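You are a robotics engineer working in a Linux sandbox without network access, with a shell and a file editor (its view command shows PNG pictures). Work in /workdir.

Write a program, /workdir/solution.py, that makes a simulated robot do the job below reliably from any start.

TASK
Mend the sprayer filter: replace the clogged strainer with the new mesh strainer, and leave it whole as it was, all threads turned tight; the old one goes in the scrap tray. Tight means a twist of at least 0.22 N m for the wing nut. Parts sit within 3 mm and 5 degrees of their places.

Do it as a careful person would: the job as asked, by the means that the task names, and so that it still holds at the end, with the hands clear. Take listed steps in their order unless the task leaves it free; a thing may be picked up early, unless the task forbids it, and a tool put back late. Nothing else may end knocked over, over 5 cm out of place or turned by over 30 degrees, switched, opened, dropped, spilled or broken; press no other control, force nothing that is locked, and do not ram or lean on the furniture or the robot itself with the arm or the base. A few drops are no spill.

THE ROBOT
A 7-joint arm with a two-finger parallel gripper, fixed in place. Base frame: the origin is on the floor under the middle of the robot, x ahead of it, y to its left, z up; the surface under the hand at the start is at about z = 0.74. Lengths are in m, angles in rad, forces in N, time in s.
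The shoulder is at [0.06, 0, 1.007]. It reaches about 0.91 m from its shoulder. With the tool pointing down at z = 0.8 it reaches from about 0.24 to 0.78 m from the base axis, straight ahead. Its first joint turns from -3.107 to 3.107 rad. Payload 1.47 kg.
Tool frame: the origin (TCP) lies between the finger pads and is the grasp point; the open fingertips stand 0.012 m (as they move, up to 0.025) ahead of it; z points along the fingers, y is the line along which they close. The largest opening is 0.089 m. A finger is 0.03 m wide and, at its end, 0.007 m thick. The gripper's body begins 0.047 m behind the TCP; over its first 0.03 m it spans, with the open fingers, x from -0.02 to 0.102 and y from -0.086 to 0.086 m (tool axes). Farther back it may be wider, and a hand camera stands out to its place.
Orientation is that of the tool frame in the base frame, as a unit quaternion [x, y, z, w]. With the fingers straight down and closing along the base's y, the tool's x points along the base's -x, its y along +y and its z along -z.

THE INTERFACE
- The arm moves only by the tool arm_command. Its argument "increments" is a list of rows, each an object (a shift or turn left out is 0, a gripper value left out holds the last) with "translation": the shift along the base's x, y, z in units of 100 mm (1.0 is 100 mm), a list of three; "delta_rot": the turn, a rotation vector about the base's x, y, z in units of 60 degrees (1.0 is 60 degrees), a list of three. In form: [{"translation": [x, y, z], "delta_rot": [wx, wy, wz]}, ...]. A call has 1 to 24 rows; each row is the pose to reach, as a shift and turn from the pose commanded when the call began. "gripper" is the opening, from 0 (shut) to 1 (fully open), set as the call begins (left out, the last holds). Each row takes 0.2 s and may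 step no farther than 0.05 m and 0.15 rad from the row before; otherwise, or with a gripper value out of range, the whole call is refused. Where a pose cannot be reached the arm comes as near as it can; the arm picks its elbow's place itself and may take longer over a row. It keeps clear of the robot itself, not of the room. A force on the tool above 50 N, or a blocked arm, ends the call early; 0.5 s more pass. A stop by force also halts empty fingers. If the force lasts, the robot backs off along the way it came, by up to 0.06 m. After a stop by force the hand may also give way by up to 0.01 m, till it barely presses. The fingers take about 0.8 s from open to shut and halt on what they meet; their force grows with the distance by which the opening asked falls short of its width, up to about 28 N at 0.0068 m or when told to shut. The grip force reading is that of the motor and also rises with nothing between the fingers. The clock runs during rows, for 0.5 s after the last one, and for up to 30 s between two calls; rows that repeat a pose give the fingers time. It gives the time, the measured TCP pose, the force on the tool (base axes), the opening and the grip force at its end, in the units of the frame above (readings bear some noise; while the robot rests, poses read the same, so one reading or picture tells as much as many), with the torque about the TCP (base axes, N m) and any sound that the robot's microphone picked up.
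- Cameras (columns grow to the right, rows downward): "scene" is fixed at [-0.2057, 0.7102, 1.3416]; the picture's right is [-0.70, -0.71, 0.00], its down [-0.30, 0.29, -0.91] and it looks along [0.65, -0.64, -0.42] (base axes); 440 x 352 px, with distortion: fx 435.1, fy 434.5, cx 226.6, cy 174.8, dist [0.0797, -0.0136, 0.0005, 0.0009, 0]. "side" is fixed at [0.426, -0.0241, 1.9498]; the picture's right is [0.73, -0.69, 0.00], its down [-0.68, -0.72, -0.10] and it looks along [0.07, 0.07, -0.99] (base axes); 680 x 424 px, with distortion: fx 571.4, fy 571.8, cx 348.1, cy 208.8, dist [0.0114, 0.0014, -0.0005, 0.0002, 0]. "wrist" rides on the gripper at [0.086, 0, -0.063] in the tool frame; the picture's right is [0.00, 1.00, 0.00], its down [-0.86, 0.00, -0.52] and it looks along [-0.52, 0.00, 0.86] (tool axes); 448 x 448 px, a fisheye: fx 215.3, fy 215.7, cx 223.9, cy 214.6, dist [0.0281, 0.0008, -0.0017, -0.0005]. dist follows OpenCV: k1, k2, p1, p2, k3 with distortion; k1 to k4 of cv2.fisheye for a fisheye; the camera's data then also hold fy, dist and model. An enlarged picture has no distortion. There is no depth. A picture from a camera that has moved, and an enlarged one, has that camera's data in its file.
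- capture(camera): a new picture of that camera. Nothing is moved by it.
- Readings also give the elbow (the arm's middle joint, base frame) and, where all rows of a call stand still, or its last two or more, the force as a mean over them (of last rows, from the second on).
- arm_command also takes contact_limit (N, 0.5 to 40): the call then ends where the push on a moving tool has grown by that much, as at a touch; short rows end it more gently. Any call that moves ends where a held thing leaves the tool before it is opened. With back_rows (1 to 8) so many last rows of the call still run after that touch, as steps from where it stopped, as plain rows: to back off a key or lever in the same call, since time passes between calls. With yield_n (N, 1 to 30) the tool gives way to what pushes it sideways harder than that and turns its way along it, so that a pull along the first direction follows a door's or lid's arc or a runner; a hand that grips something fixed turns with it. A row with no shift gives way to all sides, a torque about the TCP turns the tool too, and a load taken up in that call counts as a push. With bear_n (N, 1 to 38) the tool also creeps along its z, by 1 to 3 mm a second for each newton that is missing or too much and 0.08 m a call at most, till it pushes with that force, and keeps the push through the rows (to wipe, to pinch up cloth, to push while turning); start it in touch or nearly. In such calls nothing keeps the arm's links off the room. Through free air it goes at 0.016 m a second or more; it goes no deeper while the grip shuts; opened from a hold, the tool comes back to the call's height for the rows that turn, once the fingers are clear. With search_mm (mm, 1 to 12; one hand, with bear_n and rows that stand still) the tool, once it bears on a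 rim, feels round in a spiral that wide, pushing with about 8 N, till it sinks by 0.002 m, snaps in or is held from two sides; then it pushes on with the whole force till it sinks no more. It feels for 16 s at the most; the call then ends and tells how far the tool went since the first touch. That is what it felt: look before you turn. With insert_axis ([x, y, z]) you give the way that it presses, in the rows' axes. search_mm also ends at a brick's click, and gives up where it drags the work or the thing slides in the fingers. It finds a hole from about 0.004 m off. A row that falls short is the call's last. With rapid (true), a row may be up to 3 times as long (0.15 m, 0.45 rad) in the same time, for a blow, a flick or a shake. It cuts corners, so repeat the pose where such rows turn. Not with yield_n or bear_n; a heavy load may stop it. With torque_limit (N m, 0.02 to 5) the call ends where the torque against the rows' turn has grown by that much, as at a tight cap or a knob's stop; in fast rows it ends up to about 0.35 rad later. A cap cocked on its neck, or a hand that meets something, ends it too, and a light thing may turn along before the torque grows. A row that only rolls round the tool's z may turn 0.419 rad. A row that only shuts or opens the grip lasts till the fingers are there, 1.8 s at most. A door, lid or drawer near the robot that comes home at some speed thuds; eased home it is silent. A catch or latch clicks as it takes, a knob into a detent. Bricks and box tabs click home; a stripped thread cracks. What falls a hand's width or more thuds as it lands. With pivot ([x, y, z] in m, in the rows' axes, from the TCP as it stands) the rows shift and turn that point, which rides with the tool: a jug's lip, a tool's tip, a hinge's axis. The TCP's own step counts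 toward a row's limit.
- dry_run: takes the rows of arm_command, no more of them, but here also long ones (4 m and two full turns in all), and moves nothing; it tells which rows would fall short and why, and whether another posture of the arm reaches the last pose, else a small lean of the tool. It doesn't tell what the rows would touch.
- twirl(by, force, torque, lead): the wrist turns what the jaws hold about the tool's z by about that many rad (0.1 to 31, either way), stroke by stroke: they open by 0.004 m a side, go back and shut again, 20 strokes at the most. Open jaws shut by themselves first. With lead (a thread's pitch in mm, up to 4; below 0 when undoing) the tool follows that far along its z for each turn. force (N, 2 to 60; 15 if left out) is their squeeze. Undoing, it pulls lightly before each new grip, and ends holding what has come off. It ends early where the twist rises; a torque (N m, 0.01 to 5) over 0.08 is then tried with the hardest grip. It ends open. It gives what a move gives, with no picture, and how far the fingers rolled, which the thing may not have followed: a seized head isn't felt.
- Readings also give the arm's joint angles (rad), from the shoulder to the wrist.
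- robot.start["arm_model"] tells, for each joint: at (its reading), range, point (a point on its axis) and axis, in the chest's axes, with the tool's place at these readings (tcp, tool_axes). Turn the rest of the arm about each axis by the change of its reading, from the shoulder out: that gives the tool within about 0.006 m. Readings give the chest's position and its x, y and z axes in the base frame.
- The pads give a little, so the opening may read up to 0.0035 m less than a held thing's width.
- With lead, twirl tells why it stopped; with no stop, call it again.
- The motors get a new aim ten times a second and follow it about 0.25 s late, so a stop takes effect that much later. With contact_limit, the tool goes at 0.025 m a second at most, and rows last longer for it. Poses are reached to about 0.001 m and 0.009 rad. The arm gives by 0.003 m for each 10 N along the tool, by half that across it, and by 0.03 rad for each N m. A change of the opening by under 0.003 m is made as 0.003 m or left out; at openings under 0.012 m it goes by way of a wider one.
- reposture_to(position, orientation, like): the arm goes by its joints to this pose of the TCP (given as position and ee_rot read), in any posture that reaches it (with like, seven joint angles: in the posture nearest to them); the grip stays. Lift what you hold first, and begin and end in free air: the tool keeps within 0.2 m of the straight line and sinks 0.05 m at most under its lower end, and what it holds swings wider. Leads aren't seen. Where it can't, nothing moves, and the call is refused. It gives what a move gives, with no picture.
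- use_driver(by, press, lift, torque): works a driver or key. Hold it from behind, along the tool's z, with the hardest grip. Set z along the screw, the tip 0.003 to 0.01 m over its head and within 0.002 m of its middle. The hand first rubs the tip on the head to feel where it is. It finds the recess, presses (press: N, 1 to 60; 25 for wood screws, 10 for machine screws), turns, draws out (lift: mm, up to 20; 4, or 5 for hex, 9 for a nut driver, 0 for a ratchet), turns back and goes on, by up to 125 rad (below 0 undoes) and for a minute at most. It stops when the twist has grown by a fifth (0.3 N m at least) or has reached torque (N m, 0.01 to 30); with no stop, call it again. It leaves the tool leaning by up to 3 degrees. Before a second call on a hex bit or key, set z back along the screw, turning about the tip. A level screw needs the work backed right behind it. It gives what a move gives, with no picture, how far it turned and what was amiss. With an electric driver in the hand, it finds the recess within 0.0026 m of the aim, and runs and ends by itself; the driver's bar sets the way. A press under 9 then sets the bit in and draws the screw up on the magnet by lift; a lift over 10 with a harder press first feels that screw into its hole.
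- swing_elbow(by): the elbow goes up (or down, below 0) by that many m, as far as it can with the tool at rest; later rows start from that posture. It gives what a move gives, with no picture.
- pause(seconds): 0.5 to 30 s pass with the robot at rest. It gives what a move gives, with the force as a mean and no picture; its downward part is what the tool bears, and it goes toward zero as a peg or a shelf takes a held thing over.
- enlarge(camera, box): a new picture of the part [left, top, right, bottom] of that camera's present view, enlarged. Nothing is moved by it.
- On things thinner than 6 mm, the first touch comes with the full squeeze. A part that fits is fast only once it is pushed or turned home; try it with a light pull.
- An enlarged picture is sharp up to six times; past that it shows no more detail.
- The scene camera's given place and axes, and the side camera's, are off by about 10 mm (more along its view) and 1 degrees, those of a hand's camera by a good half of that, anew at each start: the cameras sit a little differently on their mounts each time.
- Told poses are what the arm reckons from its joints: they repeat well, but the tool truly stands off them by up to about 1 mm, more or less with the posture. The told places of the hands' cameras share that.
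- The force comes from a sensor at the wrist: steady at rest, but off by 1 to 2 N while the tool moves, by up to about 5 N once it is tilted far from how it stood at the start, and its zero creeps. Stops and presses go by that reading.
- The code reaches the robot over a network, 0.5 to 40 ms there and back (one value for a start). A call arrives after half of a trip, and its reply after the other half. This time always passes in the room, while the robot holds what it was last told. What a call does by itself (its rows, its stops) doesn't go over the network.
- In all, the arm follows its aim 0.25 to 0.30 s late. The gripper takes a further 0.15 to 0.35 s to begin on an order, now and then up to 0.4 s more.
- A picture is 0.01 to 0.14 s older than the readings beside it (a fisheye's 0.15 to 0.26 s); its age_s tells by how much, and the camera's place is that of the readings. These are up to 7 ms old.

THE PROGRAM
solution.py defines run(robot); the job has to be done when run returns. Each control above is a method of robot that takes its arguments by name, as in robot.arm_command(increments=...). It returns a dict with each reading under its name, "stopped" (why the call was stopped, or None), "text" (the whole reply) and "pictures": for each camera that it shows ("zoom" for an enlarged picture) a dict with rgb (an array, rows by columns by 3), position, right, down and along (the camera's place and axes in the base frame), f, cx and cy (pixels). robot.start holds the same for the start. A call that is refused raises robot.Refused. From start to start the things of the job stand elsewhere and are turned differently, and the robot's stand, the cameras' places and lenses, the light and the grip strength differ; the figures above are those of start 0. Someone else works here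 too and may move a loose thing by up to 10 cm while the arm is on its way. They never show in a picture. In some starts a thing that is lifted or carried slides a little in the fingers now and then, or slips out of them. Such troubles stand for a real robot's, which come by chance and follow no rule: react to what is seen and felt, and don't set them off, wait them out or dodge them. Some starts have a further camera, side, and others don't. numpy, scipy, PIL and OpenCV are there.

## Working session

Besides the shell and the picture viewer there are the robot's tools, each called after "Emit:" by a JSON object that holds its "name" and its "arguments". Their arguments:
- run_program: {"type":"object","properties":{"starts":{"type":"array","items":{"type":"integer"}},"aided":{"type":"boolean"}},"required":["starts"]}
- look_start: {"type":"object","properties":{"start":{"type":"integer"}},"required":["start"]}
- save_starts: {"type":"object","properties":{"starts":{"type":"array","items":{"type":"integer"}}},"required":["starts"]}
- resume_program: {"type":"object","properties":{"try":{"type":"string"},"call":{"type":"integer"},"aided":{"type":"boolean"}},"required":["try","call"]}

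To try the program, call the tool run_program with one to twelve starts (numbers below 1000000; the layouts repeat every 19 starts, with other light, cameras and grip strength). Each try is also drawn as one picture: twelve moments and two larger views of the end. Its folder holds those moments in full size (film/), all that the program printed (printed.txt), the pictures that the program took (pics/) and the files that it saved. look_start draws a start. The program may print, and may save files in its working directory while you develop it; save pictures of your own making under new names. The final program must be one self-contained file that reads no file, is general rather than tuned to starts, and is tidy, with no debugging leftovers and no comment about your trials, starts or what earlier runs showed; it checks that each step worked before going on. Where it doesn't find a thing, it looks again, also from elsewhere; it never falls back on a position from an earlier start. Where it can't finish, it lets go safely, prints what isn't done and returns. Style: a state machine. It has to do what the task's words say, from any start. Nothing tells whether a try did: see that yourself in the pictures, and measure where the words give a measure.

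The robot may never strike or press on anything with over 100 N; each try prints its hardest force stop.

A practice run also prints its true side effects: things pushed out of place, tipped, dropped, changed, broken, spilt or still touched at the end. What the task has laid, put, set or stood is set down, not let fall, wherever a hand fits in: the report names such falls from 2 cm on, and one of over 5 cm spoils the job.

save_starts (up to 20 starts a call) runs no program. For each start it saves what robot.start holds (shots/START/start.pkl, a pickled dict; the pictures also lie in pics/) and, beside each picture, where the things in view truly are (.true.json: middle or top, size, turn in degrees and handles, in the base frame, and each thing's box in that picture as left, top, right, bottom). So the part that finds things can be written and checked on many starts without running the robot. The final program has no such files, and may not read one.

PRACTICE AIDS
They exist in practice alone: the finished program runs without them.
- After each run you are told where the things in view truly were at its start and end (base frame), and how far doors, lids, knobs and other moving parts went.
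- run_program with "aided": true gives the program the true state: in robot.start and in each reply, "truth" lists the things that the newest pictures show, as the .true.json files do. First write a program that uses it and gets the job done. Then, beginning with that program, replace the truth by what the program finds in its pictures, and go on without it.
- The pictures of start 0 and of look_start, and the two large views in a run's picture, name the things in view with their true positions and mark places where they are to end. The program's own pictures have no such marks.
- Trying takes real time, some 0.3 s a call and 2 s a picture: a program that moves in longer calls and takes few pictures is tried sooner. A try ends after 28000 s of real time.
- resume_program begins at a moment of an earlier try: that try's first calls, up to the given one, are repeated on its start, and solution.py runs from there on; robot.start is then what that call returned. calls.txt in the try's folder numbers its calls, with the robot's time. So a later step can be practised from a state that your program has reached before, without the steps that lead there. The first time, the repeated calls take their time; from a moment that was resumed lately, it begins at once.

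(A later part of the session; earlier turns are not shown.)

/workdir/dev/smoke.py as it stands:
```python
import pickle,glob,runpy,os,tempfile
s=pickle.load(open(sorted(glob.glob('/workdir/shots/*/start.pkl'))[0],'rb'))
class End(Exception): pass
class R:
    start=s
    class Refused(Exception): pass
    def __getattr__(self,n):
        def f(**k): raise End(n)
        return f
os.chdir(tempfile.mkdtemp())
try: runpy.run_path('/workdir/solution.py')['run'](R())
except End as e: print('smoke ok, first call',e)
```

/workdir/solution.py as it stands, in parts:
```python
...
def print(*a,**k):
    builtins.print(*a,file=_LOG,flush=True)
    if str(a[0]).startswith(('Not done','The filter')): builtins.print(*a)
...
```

View /workdir/runs/046_start175/film.png

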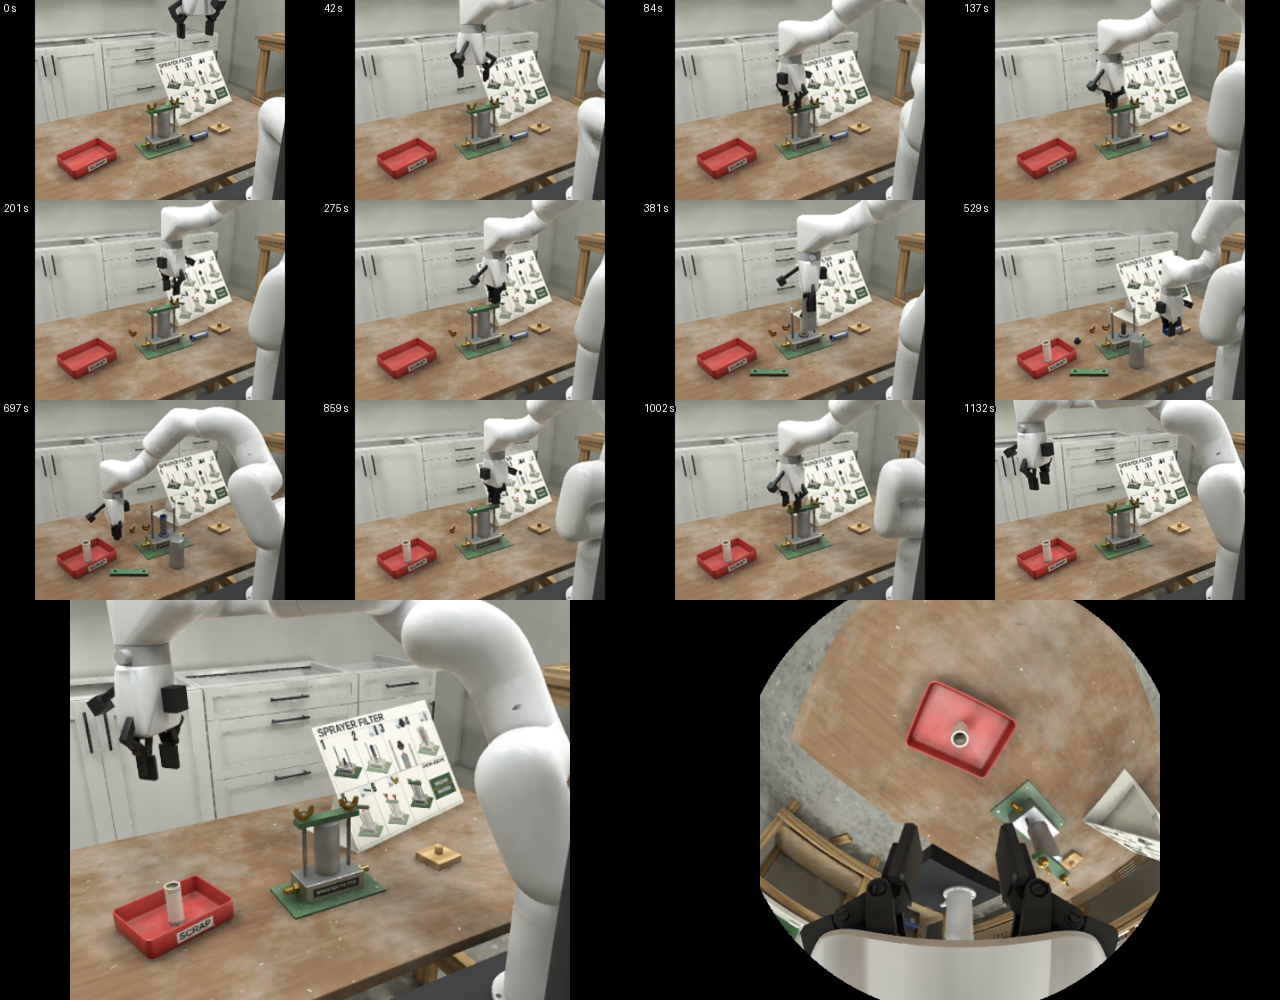

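```bash
cd /workdir; cat dev/build.sh; dev/build.sh; python3 dev/smoke.py; echo "long lines:"; awk 'length>120' solution.py | wc -l; wc solution.py; ls src; python3 -m pyflakes solution.py 2>&1 | head
```

```text
#!/bin/bash
cd /workdir
python3 - "$@" <<'PY'
import sys,glob
files=sys.argv[1:] or sorted(glob.glob('src/*.py'))
parts=[open(f).read().strip('\n') for f in files]
open('solution.py','w').write(parts[0]+'\n\n'+'\n\n\n'.join(parts[1:])+'\n')
PY
python3 -c "import ast;ast.parse(open('/workdir/solution.py').read())" && wc -l solution.py
2096 solution.py
smoke ok, first call reposture_to
long lines:
0
  2096  11880 100223 solution.py
00_head.py
10_geometry.py
20_shapes.py
30_view.py
35_search.py
37_kinds.py
40_arm.py
50_bench.py
55_scene.py
60_job.py
python3.13: No module named pyflakes
```

```bash
cd /workdir; grep -n "print(\|open(\|truth\|imwrite\|pickle\|TODO\|debug\|trial" solution.py | head -40; python3 - <<'E'
import ast,re
s=open('/workdir/solution.py').read()
t=ast.parse(s)
names=set()
for n in ast.walk(t):
    if isinstance(n,(ast.FunctionDef,ast.ClassDef)): names.add(n.name)
for n in t.body:
    if isinstance(n,ast.Assign):
        for x in n.targets:
            for y in ast.walk(x):
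                if isinstance(y,ast.Name): names.add(y.id)
    if isinstance(n,(ast.Import,ast.ImportFrom)):
        for a in n.names: names.add((a.asname or a.name).split('.')[0])
print("once only:",[n for n in sorted(names) if len(re.findall(r'\b'+n+r'\b',s))<2])
E
```

```text
2068:        print("The filter is mended.")
2077:        print(f"Not done, because {self.reason}: {'; '.join(undone) or 'the last look is missing'}.")
once only: ['__call__', '__matmul__', 'calibrate', 'choose', 'give_up', 'inspect', 'park', 'recover', 'run_down', 'unscrew']
```

```bash
cd /workdir; sed -n 1,110p solution.py; echo ......; sed -n 1560,1760p solution.py
```

```text
"""Mends the sprayer filter: takes it apart, scraps the clogged strainer, fits the new one, closes it.

The parts are known by their shapes and colours. Their places are found by fitting these shapes to the
hand camera's pictures, before every grip and again while they are held. The job itself is the state
machine in class Job.
"""
import collections
import contextlib
import copy
import enum
import functools
import math

import cv2
import numpy as np
from scipy import ndimage
from scipy.spatial import ConvexHull
from scipy.spatial.transform import Rotation

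# ---------------------------------------------------------------- geometry

UP = np.array([0.0, 0.0, 1.0])
MM = 0.001


def unit(v):
    return v / (np.linalg.norm(v, axis=-1, keepdims=True) + 1e-12)


def wrap(angle, period=2 * math.pi):
    return (angle + period / 2) % period - period / 2


def turn(vector):
    return Rotation.from_rotvec(vector).as_matrix()


def about_x(angle):
    return turn([angle, 0, 0])


def about_y(angle):
    return turn([0, angle, 0])


def about_z(angle):
    return turn([0, 0, angle])


class Pose:
    """A rigid placement: x -> R x + p."""

    def __init__(self, p=(0, 0, 0), R=None):
        self.p = np.array(p, float)
        self.R = np.eye(3) if R is None else np.array(R, float)

    def __matmul__(self, other):
        return Pose(self.R @ other.p + self.p, self.R @ other.R)

    def __call__(self, points):
        return np.asarray(points) @ self.R.T + self.p

    def inverse(self):
        return Pose(-self.R.T @ self.p, self.R.T)

    def shifted(self, shift):
        return Pose(self.p + shift, self.R)

    def nudged(self, step):
        """Shifted by step[:3] and turned about its own origin by step[3:], in the outer axes."""
        return Pose(self.p + step[:3], turn(step[3:]) @ self.R)

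    @property
    def yaw(self):
        return math.atan2(self.R[1, 0], self.R[0, 0])

    @property
    def tilt(self):
        return angle_between(self.R[:, 2], UP)


def apart(one, other, distance, angle):
    """Whether two poses differ by more than a distance or an angle."""
    return np.linalg.norm(one.p - other.p) > distance or Rotation.from_matrix(one.R @ other.R.T).magnitude() > angle


def far_from(point, others, distance=0.015):
    return all(np.linalg.norm(point - other) > distance for other in others)


def angle_between(one, other):
    return math.acos(np.clip(unit(one) @ unit(other), -1, 1))


def righting(axis, tilt):
    """The least turn that brings an axis to a tilt from the vertical."""
    return turn(unit(np.cross(axis, UP)) * (angle_between(axis, UP) - tilt))


class Solid:
    """A convex solid: its corners, face planes and edges with the normals on their two sides.

    A shiny one has a pair of colours, for standing and for lying.
    """

    def __init__(self, corners, colour=None):
        self.corners = np.array(corners, float)
        self.colours = colour if isinstance(colour, tuple) else (colour, colour)
        hull = ConvexHull(self.corners)
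        self.planes = np.unique(hull.equations.round(7), axis=0)
......
        """Finds the filter and takes pictures of the table from all round it."""
        arm = self.arm
        under = np.array([*arm.pose.p[:2], TABLE])
        view = arm.view(arm.lens)
        arm.calibration.wood = table_colour(view, under)
        fit = search(FILTER, [view], TABLE, around(under, 1.5))
        arm.unwind()
        for angle in (0, 0.7, -0.7, 1.4, -1.4):
            if fit is None:
                arm.follow(arc(arm.aim, tool_pose(at_polar(0.4, angle, 1.2), angle + 2.7)))
                fit = search(FILTER, [arm.photo()], TABLE, around(under, 1.5))
        if fit is None:
            raise Stuck("the filter is nowhere to be seen")
        views = self.scene.survey = self.tour(azimuth(fit.pose.p))
        fit = fit_shape(CLOSED_FILTER, fit.pose, views, [0.01, 0.01, 0, 0, 0, 0.03], (12, 8, 5, 3), MOUNT_FREEDOM)
        arm.calibration.mount = fit.mount
        self.scene.place_filter(fit.pose)
        return State.CALIBRATE

    def tour(self, angle):
        views = []
        for radius, aside, z, swing in SURVEY_VIEWS:
            self.travel(tool_pose(at_polar(radius, angle + aside, z), angle + aside + swing))
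            views.append(self.arm.photo())
        if self.arm.contorted:
            self.arm.unwind()
        return views

    def calibrate(self):
        """Fits the filter's pose and the camera's mount together, and feels the filter's height."""
        arm, scene = self.arm, self.scene
        base = scene.base
        arm.follow(arc(arm.aim, tool_pose(base([0, 0, 0.33]), base.yaw - 0.7)))
        views = list(scene.survey)
        for x, heading in CALIBRATION_VIEWS:
            arm.follow(arc(arm.aim, tool_pose(base([x, 0, 0.295]), base.yaw + heading)))
            views.append(arm.close_up(base(CLOSED_FILTER.corners), 1.05))
        freedom = [0.004, 0.004, 0.002, 0, 0, 0.02]
        fit = fit_shape(CLOSED_FILTER, base, views, freedom, (16, 8, 5, 3), MOUNT_FREEDOM)
        arm.calibration.mount = fit.mount
        arm.follow(arc(arm.aim, tool_pose(fit.pose([0, 0, 0.27]), fit.pose.yaw)))
        gap = self.touch(fit.pose(UP * BAR_TOP), fit.pose.yaw)
        arm.shift(0.04 * UP)
        if abs(gap) > 6 * MM:
            raise Stuck("the filter's top is not where it shows")
        freedom[2] = 0
        base = fit.pose.shifted(gap * UP)
        fit = fit_shape(CLOSED_FILTER, base, views, freedom, (6, 4, 3), MOUNT_FREEDOM)
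        arm.calibration.mount = fit.mount
        scene.place_filter(fit.pose)
        return State.MAP

    def map(self):
        """Finds the new strainer and the tray, and maps what else stands on the table."""
        scene = self.scene
        remoteness = around(scene.base.p, 1.0)
        for thing in (scene.new, scene.tray):
            fit = search(thing.kind, scene.survey, scene.level, remoteness)
            for aside in (0.5, -0.5):
                if fit is None:
                    self.arm.move(Pose([*self.arm.aim.p[:2], 1.12], self.arm.aim.R))
                    fit = search(thing.kind, self.tour(azimuth(scene.base.p) + aside), scene.level, remoteness)
            if fit is None:
                raise Stuck(f"the {thing.kind.name} is nowhere to be seen")
            thing.pose = fit.pose
        for thing in scene.loose:
            thing.home = thing.middle
        scene.bench = Bench(scene.base.p)
        scene.bench.carve(scene.survey, scene.shapes(tray=TRAY))
        return State.CHOOSE

    # ---- choosing the next errand

    def choose(self):
        """Goes on with the part in hand, or else takes the next one; what is in its way comes off first."""
        scene = self.scene
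        if any(thing.lost for thing in scene.loose):
            return State.SEEK
        if self.hold:
            return State.PARK if self.errand is State.FIT and not self.square else self.errand
        if self.arm.contorted:
            self.arm.unwind()
        missing = [part for part in scene.assembly if not part.seated] if scene.scrapped else [scene.old]
        if not missing:
            return State.INSPECT if self.tight else State.TIGHTEN
        wanted = next(filter(scene.cramped, missing), missing[0])
        self.part = scene.in_the_way(wanted) or wanted
        self.errand = State.SCRAP if self.part is scene.old else State.FIT if self.part is missing[0] else State.PARK
        return State.UNSCREW if scene.on_stud(self.part) else State.PICK

    # ---- moves and looks that several states share

    def travel(self, goal, opening=None):
        """Goes to a tool pose over everything on the way, opening the fingers meanwhile; low down it feels its way."""
        arm, scene = self.arm, self.scene
        if scene.bench is None:
            arm.follow(arc(arm.aim, goal))
            return
        widest = max(arm.width, opening or 0)
        leaning = max(lean_of(arm.aim), lean_of(goal)) > 0.3
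        points = np.vstack([hand_points(0), hand_points(widest / 2), hand_points(widest, leaning)])
        if self.hold:
            points = np.vstack([points, self.hold(self.part.kind.shape.points[::6])])
        way = scene.route(arm.aim, goal, points, low=bool(self.hold))
        cut = max((number for number, tool in enumerate(way, 1) if scene.bench.in_open_air(tool(points))), default=0)
        options = {} if opening is None else {"gripper": opening / FULL_OPENING}
        if not (arm.follow(way[:cut], **options) and arm.follow(way[cut:], contact_limit=8, **options)):
            self.balk(goal)

    def balk(self, pose):
        """Lifts the hand off something unforeseen, and shuns the pose that led to it."""
        self.scene.balked.append(pose)
        self.arm.shift(0.04 * UP, 0.01)
        raise Surprise

    def overhead(self, point, swing, height=LOOKING_HEIGHT):
        """The tool pose for looking down on a point."""
        position = at_polar(np.clip(radius_of(point), 0.3, 0.6), azimuth(point), self.scene.level + height)
        return tool_pose(position, azimuth(point) + swing)

    def look_round(self, point, look):
        """Pictures of a place from three sides."""
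        views = []
        for swing in np.copysign(2.1, swing_of(self.arm.aim)) * np.array([1, 0, -1]):
            self.travel(self.overhead(point, swing))
            views.append(look())
        return views

    def touch(self, point, heading):
        """Brings the shut fingers down on a point from above; tells how much higher they met something."""
        arm = self.arm
        if arm.width > 2 * MM:
            arm.grip(0)
        goal = tool_pose(point + UP * fingertip(0), heading)
        if arm.move(goal.shifted(0.008 * UP), 0.005, contact_limit=4):
            arm.move(goal.shifted(-0.008 * UP), 0.002, contact_limit=3)
        return arm.pose.p[2] - goal.p[2]

    def press_home(self, part, heading):
        """Feels the top of a part that was just fitted, pressing ever harder while it stands high."""
        top = part.pose(UP * part.kind.height)
        gap = self.touch(top, heading)
        for depth in (5 * MM, 8 * MM, 11 * MM):
            if 0.8 * MM < gap < 7 * MM:
                self.arm.shift(-(gap + depth) * UP, 0.002)
                self.arm.shift((gap + depth + 0.005) * UP)
                gap = self.touch(top, heading)
        self.arm.shift(0.03 * UP)
        return abs(gap) < 1.6 * MM

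    def sight(self, thing):
        """Takes a close look at a thing where it should be, and corrects its place."""
        kind, covers = thing.kind, self.scene.shapes(without=thing)
        view = self.arm.close_up(thing.corners, 1.5)
        pose = aligned(kind, thing.pose, view, 1.6)
        fit, free = (refine(kind, pose, [view], 3 * MM, loose, covers) for loose in (False, True))
        if self.scene.on_stud(thing) or (free.quality > fit.quality + 0.1 and thing is not self.scene.tray):
            fit = free
        if fit.pose.tilt > 0.6:
            fit = right_way_round(kind, fit, [view], covers)
        examined, thing.examined = thing.examined, False
        if fit.quality > SEEN:
            self.scene.place(thing, fit.pose)
        elif not examined:
            thing.lost = True
            raise Surprise

    def check_hold(self):
        """Looks at how the part sits in the fingers; tells whether it has shifted there."""
        kind, arm = self.part.kind, self.arm
        slid = self.hold.shifted(0.012 * UP)
        view = arm.close_up(arm.pose(np.vstack([self.hold(kind.shape.corners), slid(kind.shape.corners)])), 1.4)
        fit = in_hand(kind, self.hold, view.seen_from(arm.pose))
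        shift = fit.pose(self.hold.inverse()(PADS)) - PADS
        swing = angle_between(fit.pose.R[:, 2], self.hold.R[:, 2])
        if fit.quality > SEEN and (np.linalg.norm(shift) > 4 * MM or swing > 0.09):
            self.hold, self.square = fit.pose, False
            return True
        if kind is WING_NUT:
            self.hold = Pose(self.hold.p, self.hold.R @ about_z((self.hold.inverse() @ fit.pose).yaw))
        if fit.quality > SEEN and shift[2] > 2 * MM:
            self.hold = self.hold.shifted(shift * UP)
            return True
        return False

    def let_go(self, pose, seated):
        """Opens the fingers and draws them clear of the part, which stays at the pose."""
        part, arm = self.part, self.arm
        arm.grip(arm.width + 0.014)
        part.pose, part.seated, self.hold = pose, seated, None
        arm.move(part.hover(arm.aim), 0.012)

    def set_down(self, goal, level):
        """Lowers the held part to a tool pose, at which it should meet a level top, and lets it go there.

        If it meets something too high, other spots are tried first. A part let go at another height than
        was foreseen is looked for afterwards.
        """
        arm, part, kind = self.arm, self.part, self.part.kind
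        self.travel(goal.shifted(0.045 * UP))
        if self.check_hold():
```

```bash
cd /workdir; sed -n 1760,2096p solution.py
```

```text
        if self.check_hold():
            return
        if arm.move(goal.shifted(0.006 * UP), 0.005, contact_limit=4):
            arm.move(goal.shifted(-0.025 * UP), 0.0015, contact_limit=2.5)
        excess = arm.pose.p[2] - goal.p[2]
        self.tries["land"] = self.tries["land"] + 1 if excess > 6 * MM or not arm.stopped else 0
        if 0 < self.tries["land"] < 3:
            self.balk(goal)
        pose = arm.pose @ self.hold
        self.let_go(kind.settled(pose, 0 if pose.tilt < kind.steady + 0.1 else kind.nearest_tilt(pose), level), False)
        part.lost = abs(excess) > 6 * MM

    # ---- carrying parts

    def planned_grasp(self):
        for _ in range(2):
            grasp = self.scene.grasp(self.part, to_stand=self.errand is not State.SCRAP)
            if grasp:
                return grasp
            self.scene.bench.taper(self.part.middle)
        raise Stuck(f"the hand cannot get at the {self.part.kind.name}")

    def pick(self):
        """Looks at the part, takes it and lifts it."""
        arm, scene, part = self.arm, self.scene, self.part
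        self.attempt("pick up", 16)
        grasp = self.planned_grasp()
        self.travel(grasp.hover, grasp.opening)
        self.sight(part)
        grasp = self.planned_grasp()
        if apart(arm.aim, grasp.hover, 0.01, 0.3) or abs(arm.width - grasp.opening) > 3 * MM:
            self.travel(grasp.hover, grasp.opening)
        arm.settle(grasp.hover)
        arm.move(grasp.tool, 0.004, contact_limit=5)
        missed = grasp.tool.inverse()(arm.pose.p) * [1, 0, 1]
        if missed[2] > (-3 if grasp.grip else -6) * MM:
            arm.grip(0)
            if grasp.took(arm.width):
                return self.lift(grasp.hold().shifted(-missed), grasp.square)
            arm.grip(grasp.opening)
        arm.move(grasp.hover, 0.012)
        scene.balked.append(grasp.hover)
        part.lost = True
        return State.SEEK

    def lift(self, hold, square):
        """Lifts the gripped part off the table, or clear of the studs."""
        arm, scene, part = self.arm, self.scene, self.part
        rise = scene.level + CLEAR_OF_STUDS - part.corners[:, 2].min() if scene.on_filter(part) else 0.02
        self.hold, self.square, arm.load = hold, square, arm.width
        part.pose, part.seated = None, False
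        arm.shift(rise * UP, 0.01)
        self.check_hold()
        return State.CHOOSE

    def park(self):
        """Puts the held part on the table, upright if the hold allows."""
        self.attempt("put down", 12)
        goal = self.scene.parking(self.part, self.hand)
        if goal is None:
            raise Stuck(f"there is no room for the {self.part.kind.name}")
        self.set_down(goal, self.scene.level)
        return State.CHOOSE

    def scrap(self):
        """Looks at the tray and puts the old strainer in."""
        scene = self.scene
        self.attempt("scrap", 8)
        self.travel(self.overhead(scene.tray.middle, 0, 0.19))
        self.sight(scene.tray)
        goal = scene.scrapping(self.hand)
        if goal is None:
            raise Stuck("the tray is out of reach")
        self.set_down(goal, scene.level + 4 * MM)
        return State.CHOOSE

    def fit(self):
        """Puts the held part on the filter, and feels that it is home."""
        arm, scene, part = self.arm, self.scene, self.part
        self.attempt("fit", 6)
        is_nut = part in scene.nuts
        seat = scene.base @ part.seat
        heading = scene.base.yaw + math.pi * (is_nut or math.cos(self.hold.yaw) < 0)
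        seat = seat @ Pose(R=about_z(heading - (seat @ self.hold.inverse()).yaw))
        if is_nut:
            seat = seat.shifted(UP * (THREAD_TOP - part.seat.p[2]))
        goal = seat @ self.hold.inverse()
        foot = seat.p[2] - scene.level
        clear, mouth = (goal.shifted(UP * (height - foot)) for height in (CLEAR_OF_STUDS, part.mouth + 4 * MM))
        self.travel(clear)
        if self.check_hold():
            return State.CHOOSE
        arm.settle(clear.shifted(-0.012 * UP))
        if arm.move(mouth, 0.005, contact_limit=5):
            arm.settle(mouth)
        if not self.insert(goal, part.slack):
            arm.move(Pose([*arm.aim.p[:2], clear.p[2]], arm.aim.R), 0.01)
            self.square = False
        elif is_nut:
            return State.RUN_DOWN
        else:
            self.let_go(seat, seated=True)
            part.seated = self.press_home(part, heading)
            part.lost = not part.seated
        return State.CHOOSE

    def insert(self, goal, slack):
        """Lowers the held part to within slack of its seat; where it catches, goes the way that it is pushed."""
        arm = self.arm
        arm.rest()
        free, aside = arm.force, np.zeros(3)
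        for count in range(16):
            arm.move(goal.shifted(aside - 4 * MM * UP), 0.002, contact_limit=3)
            height = arm.pose.p[2]
            if height < goal.p[2] + 1.5 * MM:
                return True
            arm.shift(-2.5 * MM * UP)
            arm.rest()
            push = (arm.force - free) * [1, 1, 0]
            if arm.pose.p[2] < height - 1.2 * MM:
                aside += push / 6000
                continue
            if height < goal.p[2] + slack:
                arm.shift(2 * MM * UP)
                return True
            spiral = about_z(2.4 * count) @ [0.8 * MM * math.sqrt(count + 1), 0, 0]
            aside = aside + 0.9 * MM * unit(push) if np.linalg.norm(push) > 1.5 else spiral
            arm.move(Pose([*arm.aim.p[:2], height + 3 * MM], arm.aim.R))
            arm.move(Pose([*(goal.p + aside)[:2], height + 3 * MM], goal.R))
        return False

    # ---- the wing nuts

    def nut_grasp(self, nut, way):
        """The tool pose along a nut's wings that leaves the wrist room to turn it that way (1 undoes)."""
        stud = self.scene.stud_near(nut.pose.p)
        swing = wrap(way * (nut.pose.yaw - azimuth(stud)) + math.pi / 2 - 0.45, math.pi) - math.pi / 2 + 0.45
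        return tool_pose([*stud[:2], nut.pose.p[2] + WING_NUT.top.along], azimuth(stud) + way * swing)

    def reach_nut(self, nut, way):
        """Looks at a nut on its stud and brings the open fingers round it."""
        self.travel(nut.hover(self.nut_grasp(nut, way)), NUT_OPENING)
        self.sight(nut)
        grasp = self.nut_grasp(nut, way)
        self.arm.follow(arc(self.arm.aim, nut.hover(grasp)))
        self.arm.move(grasp, 0.004, contact_limit=5)

    def leave_nut(self, nut):
        self.arm.grip(NUT_OPENING)
        self.arm.move(nut.hover(self.arm.aim))

    def grip_nut(self, nut, way):
        """Rolls the open fingers back along the nut's wings and shuts them."""
        arm = self.arm
        grasp = self.nut_grasp(nut, way)
        angle = swing_of(grasp) - swing_of(arm.aim)
        if abs(angle) > 0.05:
            arm.roll(angle)
        arm.settle(grasp)
        arm.grip(0)
        if abs(arm.width - WING_NUT.top.width) > 3 * MM:
            self.leave_nut(nut)
            nut.lost = True
            raise Surprise

    def turn_nut(self, nut, angle, **options):
        """Turns the gripped nut along its thread, anticlockwise above zero."""
        before = swing_of(self.arm.pose)
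        done = self.arm.roll(angle, angle * PITCH / (2 * math.pi), **options)
        turned = swing_of(self.arm.pose) - before
        nut.pose = Pose(nut.pose.p + UP * turned * PITCH / (2 * math.pi), about_z(self.arm.pose.yaw))
        return done

    def comes_off(self):
        """Whether the gripped nut follows a light pull."""
        arm = self.arm
        height = arm.pose.p[2]
        arm.shift(4 * MM * UP)
        if arm.pose.p[2] > height + 2.6 * MM:
            return True
        arm.shift(-4 * MM * UP)
        return False

    def unscrew(self):
        """Undoes the nut by half turns till it comes off."""
        arm, nut = self.arm, self.part
        self.attempt("undo", 5)
        self.tight = False
        for stroke in range(24):
            if stroke < 2:
                self.reach_nut(nut, 1)
            self.grip_nut(nut, 1)
            self.turn_nut(nut, math.pi / 2 - swing_of(arm.aim))
            if nut.pose.p[2] > self.scene.level + THREAD_TOP - 2 * MM and self.comes_off():
                return self.lift(NUT_HOLD, True)
            arm.grip(NUT_OPENING)
        return State.UNSCREW

    def run_down(self):
        """Screws the nut that was just put on down to a little over its seat, and tries that it has taken."""
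        arm, nut = self.arm, self.part
        nut.pose = Pose(self.scene.base(nut.seat.p * [1, 1, 0] + UP * THREAD_TOP), about_z(arm.pose.yaw))
        nut.seated, self.hold, arm.load = True, None, None
        for stroke in range(11):
            if stroke:
                arm.grip(NUT_OPENING)
                self.grip_nut(nut, -1)
            self.turn_nut(nut, -math.pi / 2 - swing_of(arm.aim), torque_limit=0.25)
            if stroke == 3 and self.comes_off():
                return self.lift(NUT_HOLD, False)
        self.leave_nut(nut)
        return State.CHOOSE

    def tighten(self):
        """Turns the nuts by turns, so that the bar stays level, till both hold the twist down on the bar."""
        scene = self.scene
        self.part, held = scene.nuts[0], 0
        self.attempt("tighten", 5)
        for nut in scene.nuts * 16:
            held = held + 1 if self.tighten_nut(nut) else 0
            if held == 3:
                break
        for nut in scene.nuts:
            nut.seated = nut.pose.p[2] < scene.level + BAR_TOP + 3 * MM
        self.tight = held == 3
        return State.CHOOSE

    def tighten_nut(self, nut):
        """One stroke of half a turn at most; tells whether it ended at the full twist."""
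        arm = self.arm
        self.reach_nut(nut, -1)
        arm.rest()
        idle = arm.torque[2]
        self.grip_nut(nut, -1)
        twist = 0.0
        if not self.turn_nut(nut, max(-math.pi, -1.6 - swing_of(arm.aim)), step=0.14, torque_limit=0.1):
            while twist < TIGHT and swing_of(arm.aim) > -2.7:
                self.turn_nut(nut, -0.07 if twist < 0.28 else -0.04)
                twist = arm.torque[2] - idle
        self.leave_nut(nut)
        return twist >= TIGHT

    # ---- troubles

    def recover(self):
        """After a slip: goes on if the fingers still hold the part, or else counts it as lost."""
        arm, part = self.arm, self.part
        arm.grip(0)
        if arm.width > 2.5 * MM:
            arm.load, self.square = arm.width, False
            self.check_hold()
        else:
            part.pose, part.lost, self.hold = arm.pose @ self.hold, True, None
        return State.CHOOSE

    def seek(self):
        """Looks from all sides for what is lost, and for anything else round there that has moved."""
        arm, scene = self.arm, self.scene
        self.tries["seek"] += 1
        if self.tries["seek"] > 24:
            raise Stuck("things keep turning up out of place")
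        lost = next((thing for thing in scene.loose if thing.lost), None)
        centre = lost.middle if lost else arm.pose.p
        if arm.contorted:
            arm.unwind()
        views = self.look_round(centre, arm.photo)
        scene.bench.carve(views)
        if lost:
            self.find(lost, views)
        for thing in scene.loose:
            near = thing.pose and np.linalg.norm((thing.middle - centre)[:2]) < 0.3
            if near and thing is not lost and not thing.lost and not scene.shows(thing, views):
                fit = scene.locate(thing, views, 0.2)
                if not (fit and self.confirm(thing, fit.pose)) and thing.seated:
                    thing.lost = not self.confirm(thing, thing.pose)
        return State.CHOOSE

    def find(self, thing, views):
        """Makes sure of a lost thing's place: by the pictures at hand, else by tours of the whole table."""
        scene = self.scene
        for within, point in ((0.45, None), (1.5, scene.base.p), (1.5, thing.middle)):
            views, refuted = views if point is None else self.tour(azimuth(point)), []
            while len(refuted) < 3 and (fit := scene.locate(thing, views, within, refuted)):
                if self.confirm(thing, fit.pose):
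                    return
                refuted.append(fit.pose(thing.kind.middle))
        raise Stuck(f"the {thing.kind.name} is nowhere to be seen")

    def confirm(self, thing, pose):
        """Takes close-ups of a place; if the thing is there, notes how it rests."""
        kind, scene = thing.kind, self.scene
        close_up = functools.partial(self.arm.close_up, pose(kind.shape.corners), 1.8)
        fit = examine(kind, pose, self.look_round(pose(kind.middle), close_up), scene.shapes(without=thing))
        thing.examined = fit.quality > SEEN and scene.possible(thing, fit.pose)
        if thing.examined:
            scene.place(thing, fit.pose)
        return thing.examined

    # ---- the ends

    def inspect(self):
        """Sees that the old strainer is still in the tray, and leaves the hand high over it."""
        scene = self.scene
        self.travel(self.overhead(scene.tray.middle, 0))
        self.sight(scene.tray)
        self.sight(scene.old)
        if not scene.scrapped:
            return State.CHOOSE
        print("The filter is mended.")
        return State.DONE

    def give_up(self):
        """Tells what is left undone, and puts down what is held."""
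        scene = self.scene
        undone = [] if scene.scrapped else ["the clogged strainer is not in the tray"]
        undone += [f"the {part.kind.name} is not in its place" for part in scene.assembly if not part.seated]
        undone += [] if self.tight else ["the wing nuts are not tightened"]
        print(f"Not done, because {self.reason}: {'; '.join(undone) or 'the last look is missing'}.")
        for _ in range(3):
            goal = self.hold and scene.parking(self.part, self.hand)
            if goal:
                self.set_down(goal, scene.level)
        return State.LEAVE

    def leave(self):
        """Lets go, only once what is still held bears on something, and lifts the hand."""
        arm = self.arm
        arm.load = None
        if self.hold:
            arm.shift((self.scene.level - arm.aim.p[2]) * UP, 0.005, contact_limit=4)
        arm.grip(arm.width + 0.014)
        arm.shift(max(TABLE + LOOKING_HEIGHT - arm.aim.p[2], 0) * UP)
        return State.DONE


def run(robot):
    Job(robot).run()
```

```bash
cd /workdir; cp solution.py dev/final_047.py; md5sum solution.py
```

```text
da91e1d2171e99ccedc15c338a7962db  solution.py
```

Emit:
{"name": "run_program", "arguments": {"starts": [3000,3001,3002,3003,3004,3005,3006,3007,3008,3009,3010,3011], "aided": false}}

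```text
start 3000: the program ran to its end; ended at 974 s after 575 calls; force stops 0; side effects: none; picture: runs/047_start3000/film.png
truly, at the start (base frame, m): mesh strainer middle [0.55, -0.117, 0.778], turned -140.0 degrees; filter housing middle [0.47, 0.02, 0.84], turned -90.0 degrees; clamp bar middle [0.47, 0.02, 0.9], turned -90.0 degrees; wing nut middle [0.47, 0.068, 0.919], turned -90.0 degrees; wing nut middle [0.47, -0.028, 0.919], turned -90.0 degrees; scrap tray top [0.565, 0.264, 0.744], turned -74.0 degrees
truly, at the end (base frame, m): mesh strainer middle [0.47, 0.021, 0.832], turned -163.0 degrees; filter housing middle [0.47, 0.021, 0.84], turned -90.0 degrees; clamp bar middle [0.47, 0.02, 0.9], turned -90.0 degrees; wing nut middle [0.47, 0.068, 0.919], turned -88.0 degrees; wing nut middle [0.47, -0.028, 0.919], turned -101.0 degrees; clogged strainer middle [0.564, 0.264, 0.782], turned -155.0 degrees; scrap tray top [0.565, 0.264, 0.744], turned -74.0 degrees; scrap tray middle [0.565, 0.264, 0.76], turned -74.0 degrees
The filter is mended.

start 3001: the program ran to its end; ended at 1092 s after 658 calls; force stops 0; side effects: none; picture: runs/047_start3001/film.png
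truly, at the start (base frame, m): mesh strainer middle [0.562, -0.143, 0.778], turned 7.0 degrees; filter housing middle [0.52, 0.02, 0.84], turned -90.0 degrees; clamp bar middle [0.52, 0.02, 0.9], turned -90.0 degrees; wing nut middle [0.52, 0.068, 0.919], turned -90.0 degrees; wing nut middle [0.52, -0.028, 0.919], turned -90.0 degrees; scrap tray top [0.507, 0.348, 0.744], turned -105.0 degrees; peg block middle [0.51, -0.25, 0.758], turned -82.0 degrees
truly, at the end (base frame, m): mesh strainer middle [0.52, 0.019, 0.832], turned -15.0 degrees; filter housing middle [0.52, 0.02, 0.84], turned -74.0 degrees; clamp bar middle [0.52, 0.019, 0.9], turned -91.0 degrees; wing nut middle [0.52, 0.068, 0.919], turned -100.0 degrees; wing nut middle [0.52, -0.028, 0.919], turned -123.0 degrees; clogged strainer middle [0.506, 0.348, 0.782], turned -157.0 degrees; scrap tray top [0.507, 0.348, 0.744], turned -105.0 degrees; scrap tray middle [0.507, 0.348, 0.76], turned -105.0 degrees
The filter is mended.

start 3002: the program ran to its end; ended at 1008 s after 599 calls; force stops 0; side effects: none; picture: runs/047_start3002/film.png
truly, at the start (base frame, m): mesh strainer middle [0.397, -0.067, 0.778], turned -146.0 degrees; filter housing middle [0.52, 0.07, 0.84], turned -90.0 degrees; clamp bar middle [0.52, 0.07, 0.9], turned -90.0 degrees; wing nut middle [0.52, 0.118, 0.919], turned -90.0 degrees; wing nut middle [0.52, 0.022, 0.919], turned -90.0 degrees; scrap tray top [0.455, 0.378, 0.744], turned -85.0 degrees; scrap tray middle [0.455, 0.378, 0.76], turned -85.0 degrees
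truly, at the end (base frame, m): mesh strainer middle [0.52, 0.07, 0.832], turned 124.0 degrees; filter housing middle [0.519, 0.07, 0.84], turned -90.0 degrees; clamp bar middle [0.521, 0.069, 0.9], turned -90.0 degrees; wing nut middle [0.52, 0.118, 0.919], turned -95.0 degrees; wing nut middle [0.52, 0.022, 0.919], turned -94.0 degrees; clogged strainer middle [0.454, 0.377, 0.782], turned -154.0 degrees; scrap tray top [0.455, 0.378, 0.744], turned -85.0 degrees; scrap tray middle [0.455, 0.378, 0.76], turned -85.0 degrees
The filter is mended.

start 3003: the program ran to its end; ended at 1076 s after 644 calls; force stops 0; side effects: none; picture: runs/047_start3003/film.png
truly, at the start (base frame, m): mesh strainer middle [0.547, 0.327, 0.778], turned 123.0 degrees; filter housing middle [0.46, 0.488, 0.84], turned -45.0 degrees; clamp bar middle [0.46, 0.488, 0.9], turned -45.0 degrees; wing nut middle [0.426, 0.522, 0.919], turned -45.0 degrees; wing nut middle [0.493, 0.454, 0.919], turned -45.0 degrees; scrap tray top [0.208, 0.623, 0.744], turned -80.0 degrees
truly, at the end (base frame, m): mesh strainer middle [0.459, 0.487, 0.832], turned 78.0 degrees; filter housing middle [0.459, 0.488, 0.84], turned -56.0 degrees; clamp bar middle [0.46, 0.488, 0.9], turned -45.0 degrees; wing nut middle [0.426, 0.522, 0.919], turned -50.0 degrees; wing nut middle [0.493, 0.454, 0.919], turned -52.0 degrees; clogged strainer middle [0.209, 0.621, 0.782], turned -84.0 degrees; scrap tray top [0.208, 0.623, 0.744], turned -80.0 degrees; scrap tray middle [0.208, 0.623, 0.76], turned -80.0 degrees
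The filter is mended.

start 3004: the program ran to its end; ended at 1002 s after 586 calls; force stops 0; side effects: none; picture: runs/047_start3004/film.png
truly, at the start (base frame, m): mesh strainer middle [0.458, -0.134, 0.778], turned 65.0 degrees; filter housing middle [0.52, 0.02, 0.84], turned -90.0 degrees; clamp bar middle [0.52, 0.02, 0.9], turned -90.0 degrees; wing nut middle [0.52, 0.068, 0.919], turned -90.0 degrees; wing nut middle [0.52, -0.028, 0.919], turned -90.0 degrees; scrap tray top [0.465, 0.253, 0.744], turned -56.0 degrees; peg block middle [0.51, -0.25, 0.758], turned -82.0 degrees
truly, at the end (base frame, m): mesh strainer middle [0.52, 0.02, 0.832], turned -25.0 degrees; filter housing middle [0.519, 0.02, 0.84], turned -90.0 degrees; clamp bar middle [0.52, 0.02, 0.9], turned -90.0 degrees; wing nut middle [0.52, 0.068, 0.919], turned -92.0 degrees; wing nut middle [0.52, -0.028, 0.919], turned 79.0 degrees; clogged strainer middle [0.465, 0.253, 0.782], turned -150.0 degrees; scrap tray top [0.465, 0.253, 0.744], turned -56.0 degrees; scrap tray middle [0.465, 0.253, 0.76], turned -56.0 degrees
The filter is mended.

start 3005: the program ran to its end; ended at 303 s after 127 calls; force stops 0; side effects: none; picture: runs/047_start3005/film.png
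truly, at the start (base frame, m): mesh strainer middle [0.531, -0.033, 0.778], turned 118.0 degrees; filter housing middle [0.52, 0.12, 0.84], turned -90.0 degrees; clamp bar middle [0.52, 0.12, 0.9], turned -90.0 degrees; wing nut middle [0.52, 0.168, 0.919], turned -90.0 degrees; wing nut middle [0.52, 0.072, 0.919], turned -90.0 degrees; scrap tray top [0.554, 0.404, 0.744], turned -50.0 degrees
truly, at the end (base frame, m): mesh strainer middle [0.531, -0.033, 0.778], turned 118.0 degrees; filter housing middle [0.52, 0.12, 0.84], turned -90.0 degrees; clamp bar middle [0.52, 0.12, 0.9], turned -90.0 degrees; wing nut middle [0.52, 0.168, 0.919], turned -90.0 degrees; wing nut middle [0.52, 0.072, 0.919], turned -90.0 degrees; scrap tray top [0.554, 0.404, 0.744], turned -50.0 degrees
Not done, because the wing nut is nowhere to be seen: the clogged strainer is not in the tray; the mesh strainer is not in its place; the wing nuts are not tightened.

start 3006: the program ran to its end; ended at 1396 s after 799 calls; force stops 0; side effects: none; picture: runs/047_start3006/film.png
truly, at the start (base frame, m): mesh strainer middle [0.443, -0.03, 0.754], turned 2.0 degrees; filter housing middle [0.47, 0.12, 0.84], turned -90.0 degrees; clamp bar middle [0.47, 0.12, 0.9], turned -90.0 degrees; wing nut middle [0.47, 0.168, 0.919], turned -90.0 degrees; wing nut middle [0.47, 0.072, 0.919], turned -90.0 degrees; scrap tray top [0.508, 0.409, 0.744], turned -73.0 degrees; peg block middle [0.46, -0.15, 0.758], turned -82.0 degrees; leaflet middle [0.717, -0.191, 0.873], turned -75.0 degrees
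truly, at the end (base frame, m): mesh strainer middle [0.469, 0.12, 0.832], turned -175.0 degrees; filter housing middle [0.471, 0.12, 0.84], turned -107.0 degrees; clamp bar middle [0.47, 0.12, 0.9], turned -90.0 degrees; wing nut middle [0.47, 0.168, 0.919], turned -92.0 degrees; wing nut middle [0.47, 0.072, 0.919], turned -100.0 degrees; clogged strainer middle [0.506, 0.408, 0.782], turned -150.0 degrees; scrap tray top [0.508, 0.409, 0.744], turned -73.0 degrees; scrap tray middle [0.508, 0.409, 0.76], turned -73.0 degrees
The filter is mended.

start 3007: the program ran to its end; ended at 974 s after 576 calls; force stops 0; side effects: none; picture: runs/047_start3007/film.png
truly, at the start (base frame, m): mesh strainer middle [0.432, -0.174, 0.778], turned 53.0 degrees; filter housing middle [0.52, 0.02, 0.84], turned -90.0 degrees; clamp bar middle [0.52, 0.02, 0.9], turned -90.0 degrees; wing nut middle [0.52, 0.068, 0.919], turned -90.0 degrees; wing nut middle [0.52, -0.028, 0.919], turned -90.0 degrees; scrap tray top [0.407, 0.269, 0.744], turned -117.0 degrees
truly, at the end (base frame, m): mesh strainer middle [0.52, 0.02, 0.832], turned -37.0 degrees; filter housing middle [0.52, 0.02, 0.84], turned -94.0 degrees; clamp bar middle [0.521, 0.019, 0.9], turned -90.0 degrees; wing nut middle [0.52, 0.068, 0.919], turned -91.0 degrees; wing nut middle [0.52, -0.028, 0.919], turned 87.0 degrees; clogged strainer middle [0.408, 0.27, 0.782], turned -150.0 degrees; scrap tray top [0.407, 0.269, 0.744], turned -117.0 degrees; scrap tray middle [0.407, 0.269, 0.76], turned -117.0 degrees
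The filter is mended.

start 3008: the program ran to its end; ended at 971 s after 586 calls; force stops 0; side effects: none; picture: runs/047_start3008/film.png
truly, at the start (base frame, m): mesh strainer middle [0.285, 0.45, 0.778], turned 75.0 degrees; filter housing middle [0.389, 0.488, 0.84], turned -45.0 degrees; clamp bar middle [0.389, 0.488, 0.9], turned -45.0 degrees; wing nut middle [0.355, 0.522, 0.919], turned -45.0 degrees; wing nut middle [0.423, 0.454, 0.919], turned -45.0 degrees; scrap tray top [0.152, 0.698, 0.744], turned -65.0 degrees
truly, at the end (base frame, m): mesh strainer middle [0.388, 0.487, 0.832], turned 30.0 degrees; filter housing middle [0.388, 0.488, 0.84], turned -45.0 degrees; clamp bar middle [0.389, 0.488, 0.9], turned -45.0 degrees; wing nut middle [0.355, 0.522, 0.919], turned -44.0 degrees; wing nut middle [0.423, 0.454, 0.919], turned 125.0 degrees; clogged strainer middle [0.153, 0.698, 0.782], turned -91.0 degrees; scrap tray top [0.152, 0.698, 0.744], turned -65.0 degrees; scrap tray middle [0.152, 0.698, 0.76], turned -65.0 degrees
The filter is mended.

start 3009: the program ran to its end; ended at 982 s after 590 calls; force stops 0; side effects: none; picture: runs/047_start3009/film.png
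truly, at the start (base frame, m): mesh strainer middle [0.587, -0.263, 0.778], turned 5.0 degrees; filter housing middle [0.52, 0.07, 0.84], turned -90.0 degrees; clamp bar middle [0.52, 0.07, 0.9], turned -90.0 degrees; wing nut middle [0.52, 0.118, 0.919], turned -90.0 degrees; wing nut middle [0.52, 0.022, 0.919], turned -90.0 degrees; scrap tray top [0.589, 0.343, 0.744], turned -85.0 degrees; peg block middle [0.51, -0.2, 0.758], turned -82.0 degrees
truly, at the end (base frame, m): mesh strainer middle [0.52, 0.069, 0.832], turned -85.0 degrees; filter housing middle [0.519, 0.07, 0.84], turned -90.0 degrees; clamp bar middle [0.52, 0.069, 0.9], turned -90.0 degrees; wing nut middle [0.52, 0.118, 0.919], turned -116.0 degrees; wing nut middle [0.52, 0.022, 0.919], turned -96.0 degrees; clogged strainer middle [0.589, 0.343, 0.782], turned -150.0 degrees; scrap tray top [0.589, 0.343, 0.744], turned -85.0 degrees; scrap tray middle [0.589, 0.343, 0.76], turned -85.0 degrees
The filter is mended.

start 3010: the program ran to its end; ended at 976 s after 592 calls; force stops 0; side effects: none; picture: runs/047_start3010/film.png
truly, at the start (base frame, m): mesh strainer middle [0.459, -0.068, 0.778], turned 145.0 degrees; filter housing middle [0.52, 0.07, 0.84], turned -90.0 degrees; clamp bar middle [0.52, 0.07, 0.9], turned -90.0 degrees; wing nut middle [0.52, 0.118, 0.919], turned -90.0 degrees; wing nut middle [0.52, 0.022, 0.919], turned -90.0 degrees; scrap tray top [0.628, 0.371, 0.744], turned -107.0 degrees
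truly, at the end (base frame, m): mesh strainer middle [0.52, 0.07, 0.832], turned 55.0 degrees; filter housing middle [0.52, 0.069, 0.84], turned -90.0 degrees; clamp bar middle [0.52, 0.071, 0.9], turned -90.0 degrees; wing nut middle [0.52, 0.118, 0.919], turned 84.0 degrees; wing nut middle [0.52, 0.022, 0.919], turned -93.0 degrees; clogged strainer middle [0.627, 0.37, 0.782], turned -154.0 degrees; scrap tray top [0.628, 0.371, 0.744], turned -107.0 degrees; scrap tray middle [0.628, 0.371, 0.76], turned -107.0 degrees
The filter is mended.

start 3011: the program ran to its end; ended at 961 s after 586 calls; force stops 0; side effects: none; picture: runs/047_start3011/film.png
truly, at the start (base frame, m): mesh strainer middle [0.653, 0.039, 0.778], turned -179.0 degrees; filter housing middle [0.57, 0.07, 0.84], turned -90.0 degrees; clamp bar middle [0.57, 0.07, 0.9], turned -90.0 degrees; wing nut middle [0.57, 0.118, 0.919], turned -90.0 degrees; wing nut middle [0.57, 0.022, 0.919], turned -90.0 degrees; scrap tray top [0.483, 0.307, 0.744], turned -67.0 degrees; peg block middle [0.56, -0.2, 0.758], turned -82.0 degrees
truly, at the end (base frame, m): mesh strainer middle [0.57, 0.07, 0.832], turned 92.0 degrees; filter housing middle [0.57, 0.07, 0.84], turned -90.0 degrees; clamp bar middle [0.57, 0.069, 0.9], turned -90.0 degrees; wing nut middle [0.57, 0.118, 0.919], turned -86.0 degrees; wing nut middle [0.57, 0.022, 0.919], turned -100.0 degrees; clogged strainer middle [0.484, 0.307, 0.782], turned -150.0 degrees; scrap tray top [0.483, 0.307, 0.744], turned -67.0 degrees; scrap tray middle [0.483, 0.307, 0.76], turned -67.0 degrees
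The filter is mended.
```

```bash
cd /workdir; cut -c1-110 runs/047_start3005/calls.txt | awk '{print}' | sed -n 1,130p | grep -v arm_command; ls runs/047_start3005/pics | head -80
```

```text
2 2.8 s pause
3 2.8 s capture
5 6.1 s pause
6 6.2 s capture
8 7.9 s pause
9 7.9 s capture
11 9.7 s pause
12 9.7 s capture
14 11.4 s pause
15 11.5 s capture
17 13.2 s pause
18 13.2 s capture
21 16.1 s pause
22 16.1 s enlarge
24 17.9 s pause
25 17.9 s enlarge
27 19.6 s pause
28 19.6 s enlarge
30 21.4 s pause
31 21.4 s enlarge
41 49.8 s reposture_to
44 57.2 s pause
45 57.2 s enlarge
47 60.9 s pause
48 61.0 s capture
50 65.9 s pause
51 65.9 s capture
53 71.1 s pause
54 71.1 s capture
56 93.5 s pause
57 93.5 s enlarge
60 100.7 s pause
61 100.7 s enlarge
64 108.0 s pause
65 108.0 s enlarge
67 128.8 s pause
68 128.8 s enlarge
70 134.4 s pause
71 134.4 s enlarge
73 140.0 s pause
74 140.0 s enlarge
76 160.5 s pause
77 160.5 s enlarge
79 165.5 s pause
80 165.5 s enlarge
82 170.4 s pause
83 170.4 s enlarge
87 183.0 s pause
88 183.0 s capture
90 186.8 s pause
91 186.8 s capture
93 191.2 s pause
94 191.2 s capture
96 195.9 s pause
97 195.9 s capture
99 200.1 s pause
100 200.1 s capture
102 205.1 s pause
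103 205.1 s capture
107 246.3 s pause
108 246.3 s capture
110 250.1 s pause
111 250.1 s capture
113 254.5 s pause
114 254.5 s capture
116 259.3 s pause
117 259.3 s capture
119 263.4 s pause
120 263.4 s capture
122 268.4 s pause
123 268.4 s capture
124 271.4 s reposture_to
000_scene.json
000_scene.png
000_side.json
000_side.png
000_wrist.json
000_wrist.png
004_wrist.json
004_wrist.png
008_wrist.json
008_wrist.png
011_wrist.json
011_wrist.png
014_wrist.json
014_wrist.png
018_wrist.json
018_wrist.png
021_wrist.json
021_wrist.png
026_zoom.json
026_zoom.png
029_zoom.json
029_zoom.png
032_zoom.json
032_zoom.png
036_zoom.json
036_zoom.png
054_zoom.json
054_zoom.png
058_wrist.json
058_wrist.png
062_wrist.json
062_wrist.png
066_wrist.json
066_wrist.png
070_zoom.json
070_zoom.png
075_zoom.json
075_zoom.png
080_zoom.json
080_zoom.png
084_zoom.json
084_zoom.png
087_zoom.json
087_zoom.png
091_zoom.json
091_zoom.png
095_zoom.json
095_zoom.png
098_zoom.json
098_zoom.png
102_zoom.json
102_zoom.png
108_wrist.json
108_wrist.png
111_wrist.json
111_wrist.png
115_wrist.json
115_wrist.png
118_wrist.json
118_wrist.png
121_wrist.json
121_wrist.png
125_wrist.json
125_wrist.png
131_wrist.json
131_wrist.png
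134_wrist.json
134_wrist.png
138_wrist.json
138_wrist.png
141_wrist.json
141_wrist.png
144_wrist.json
144_wrist.png
148_wrist.json
148_wrist.png
```

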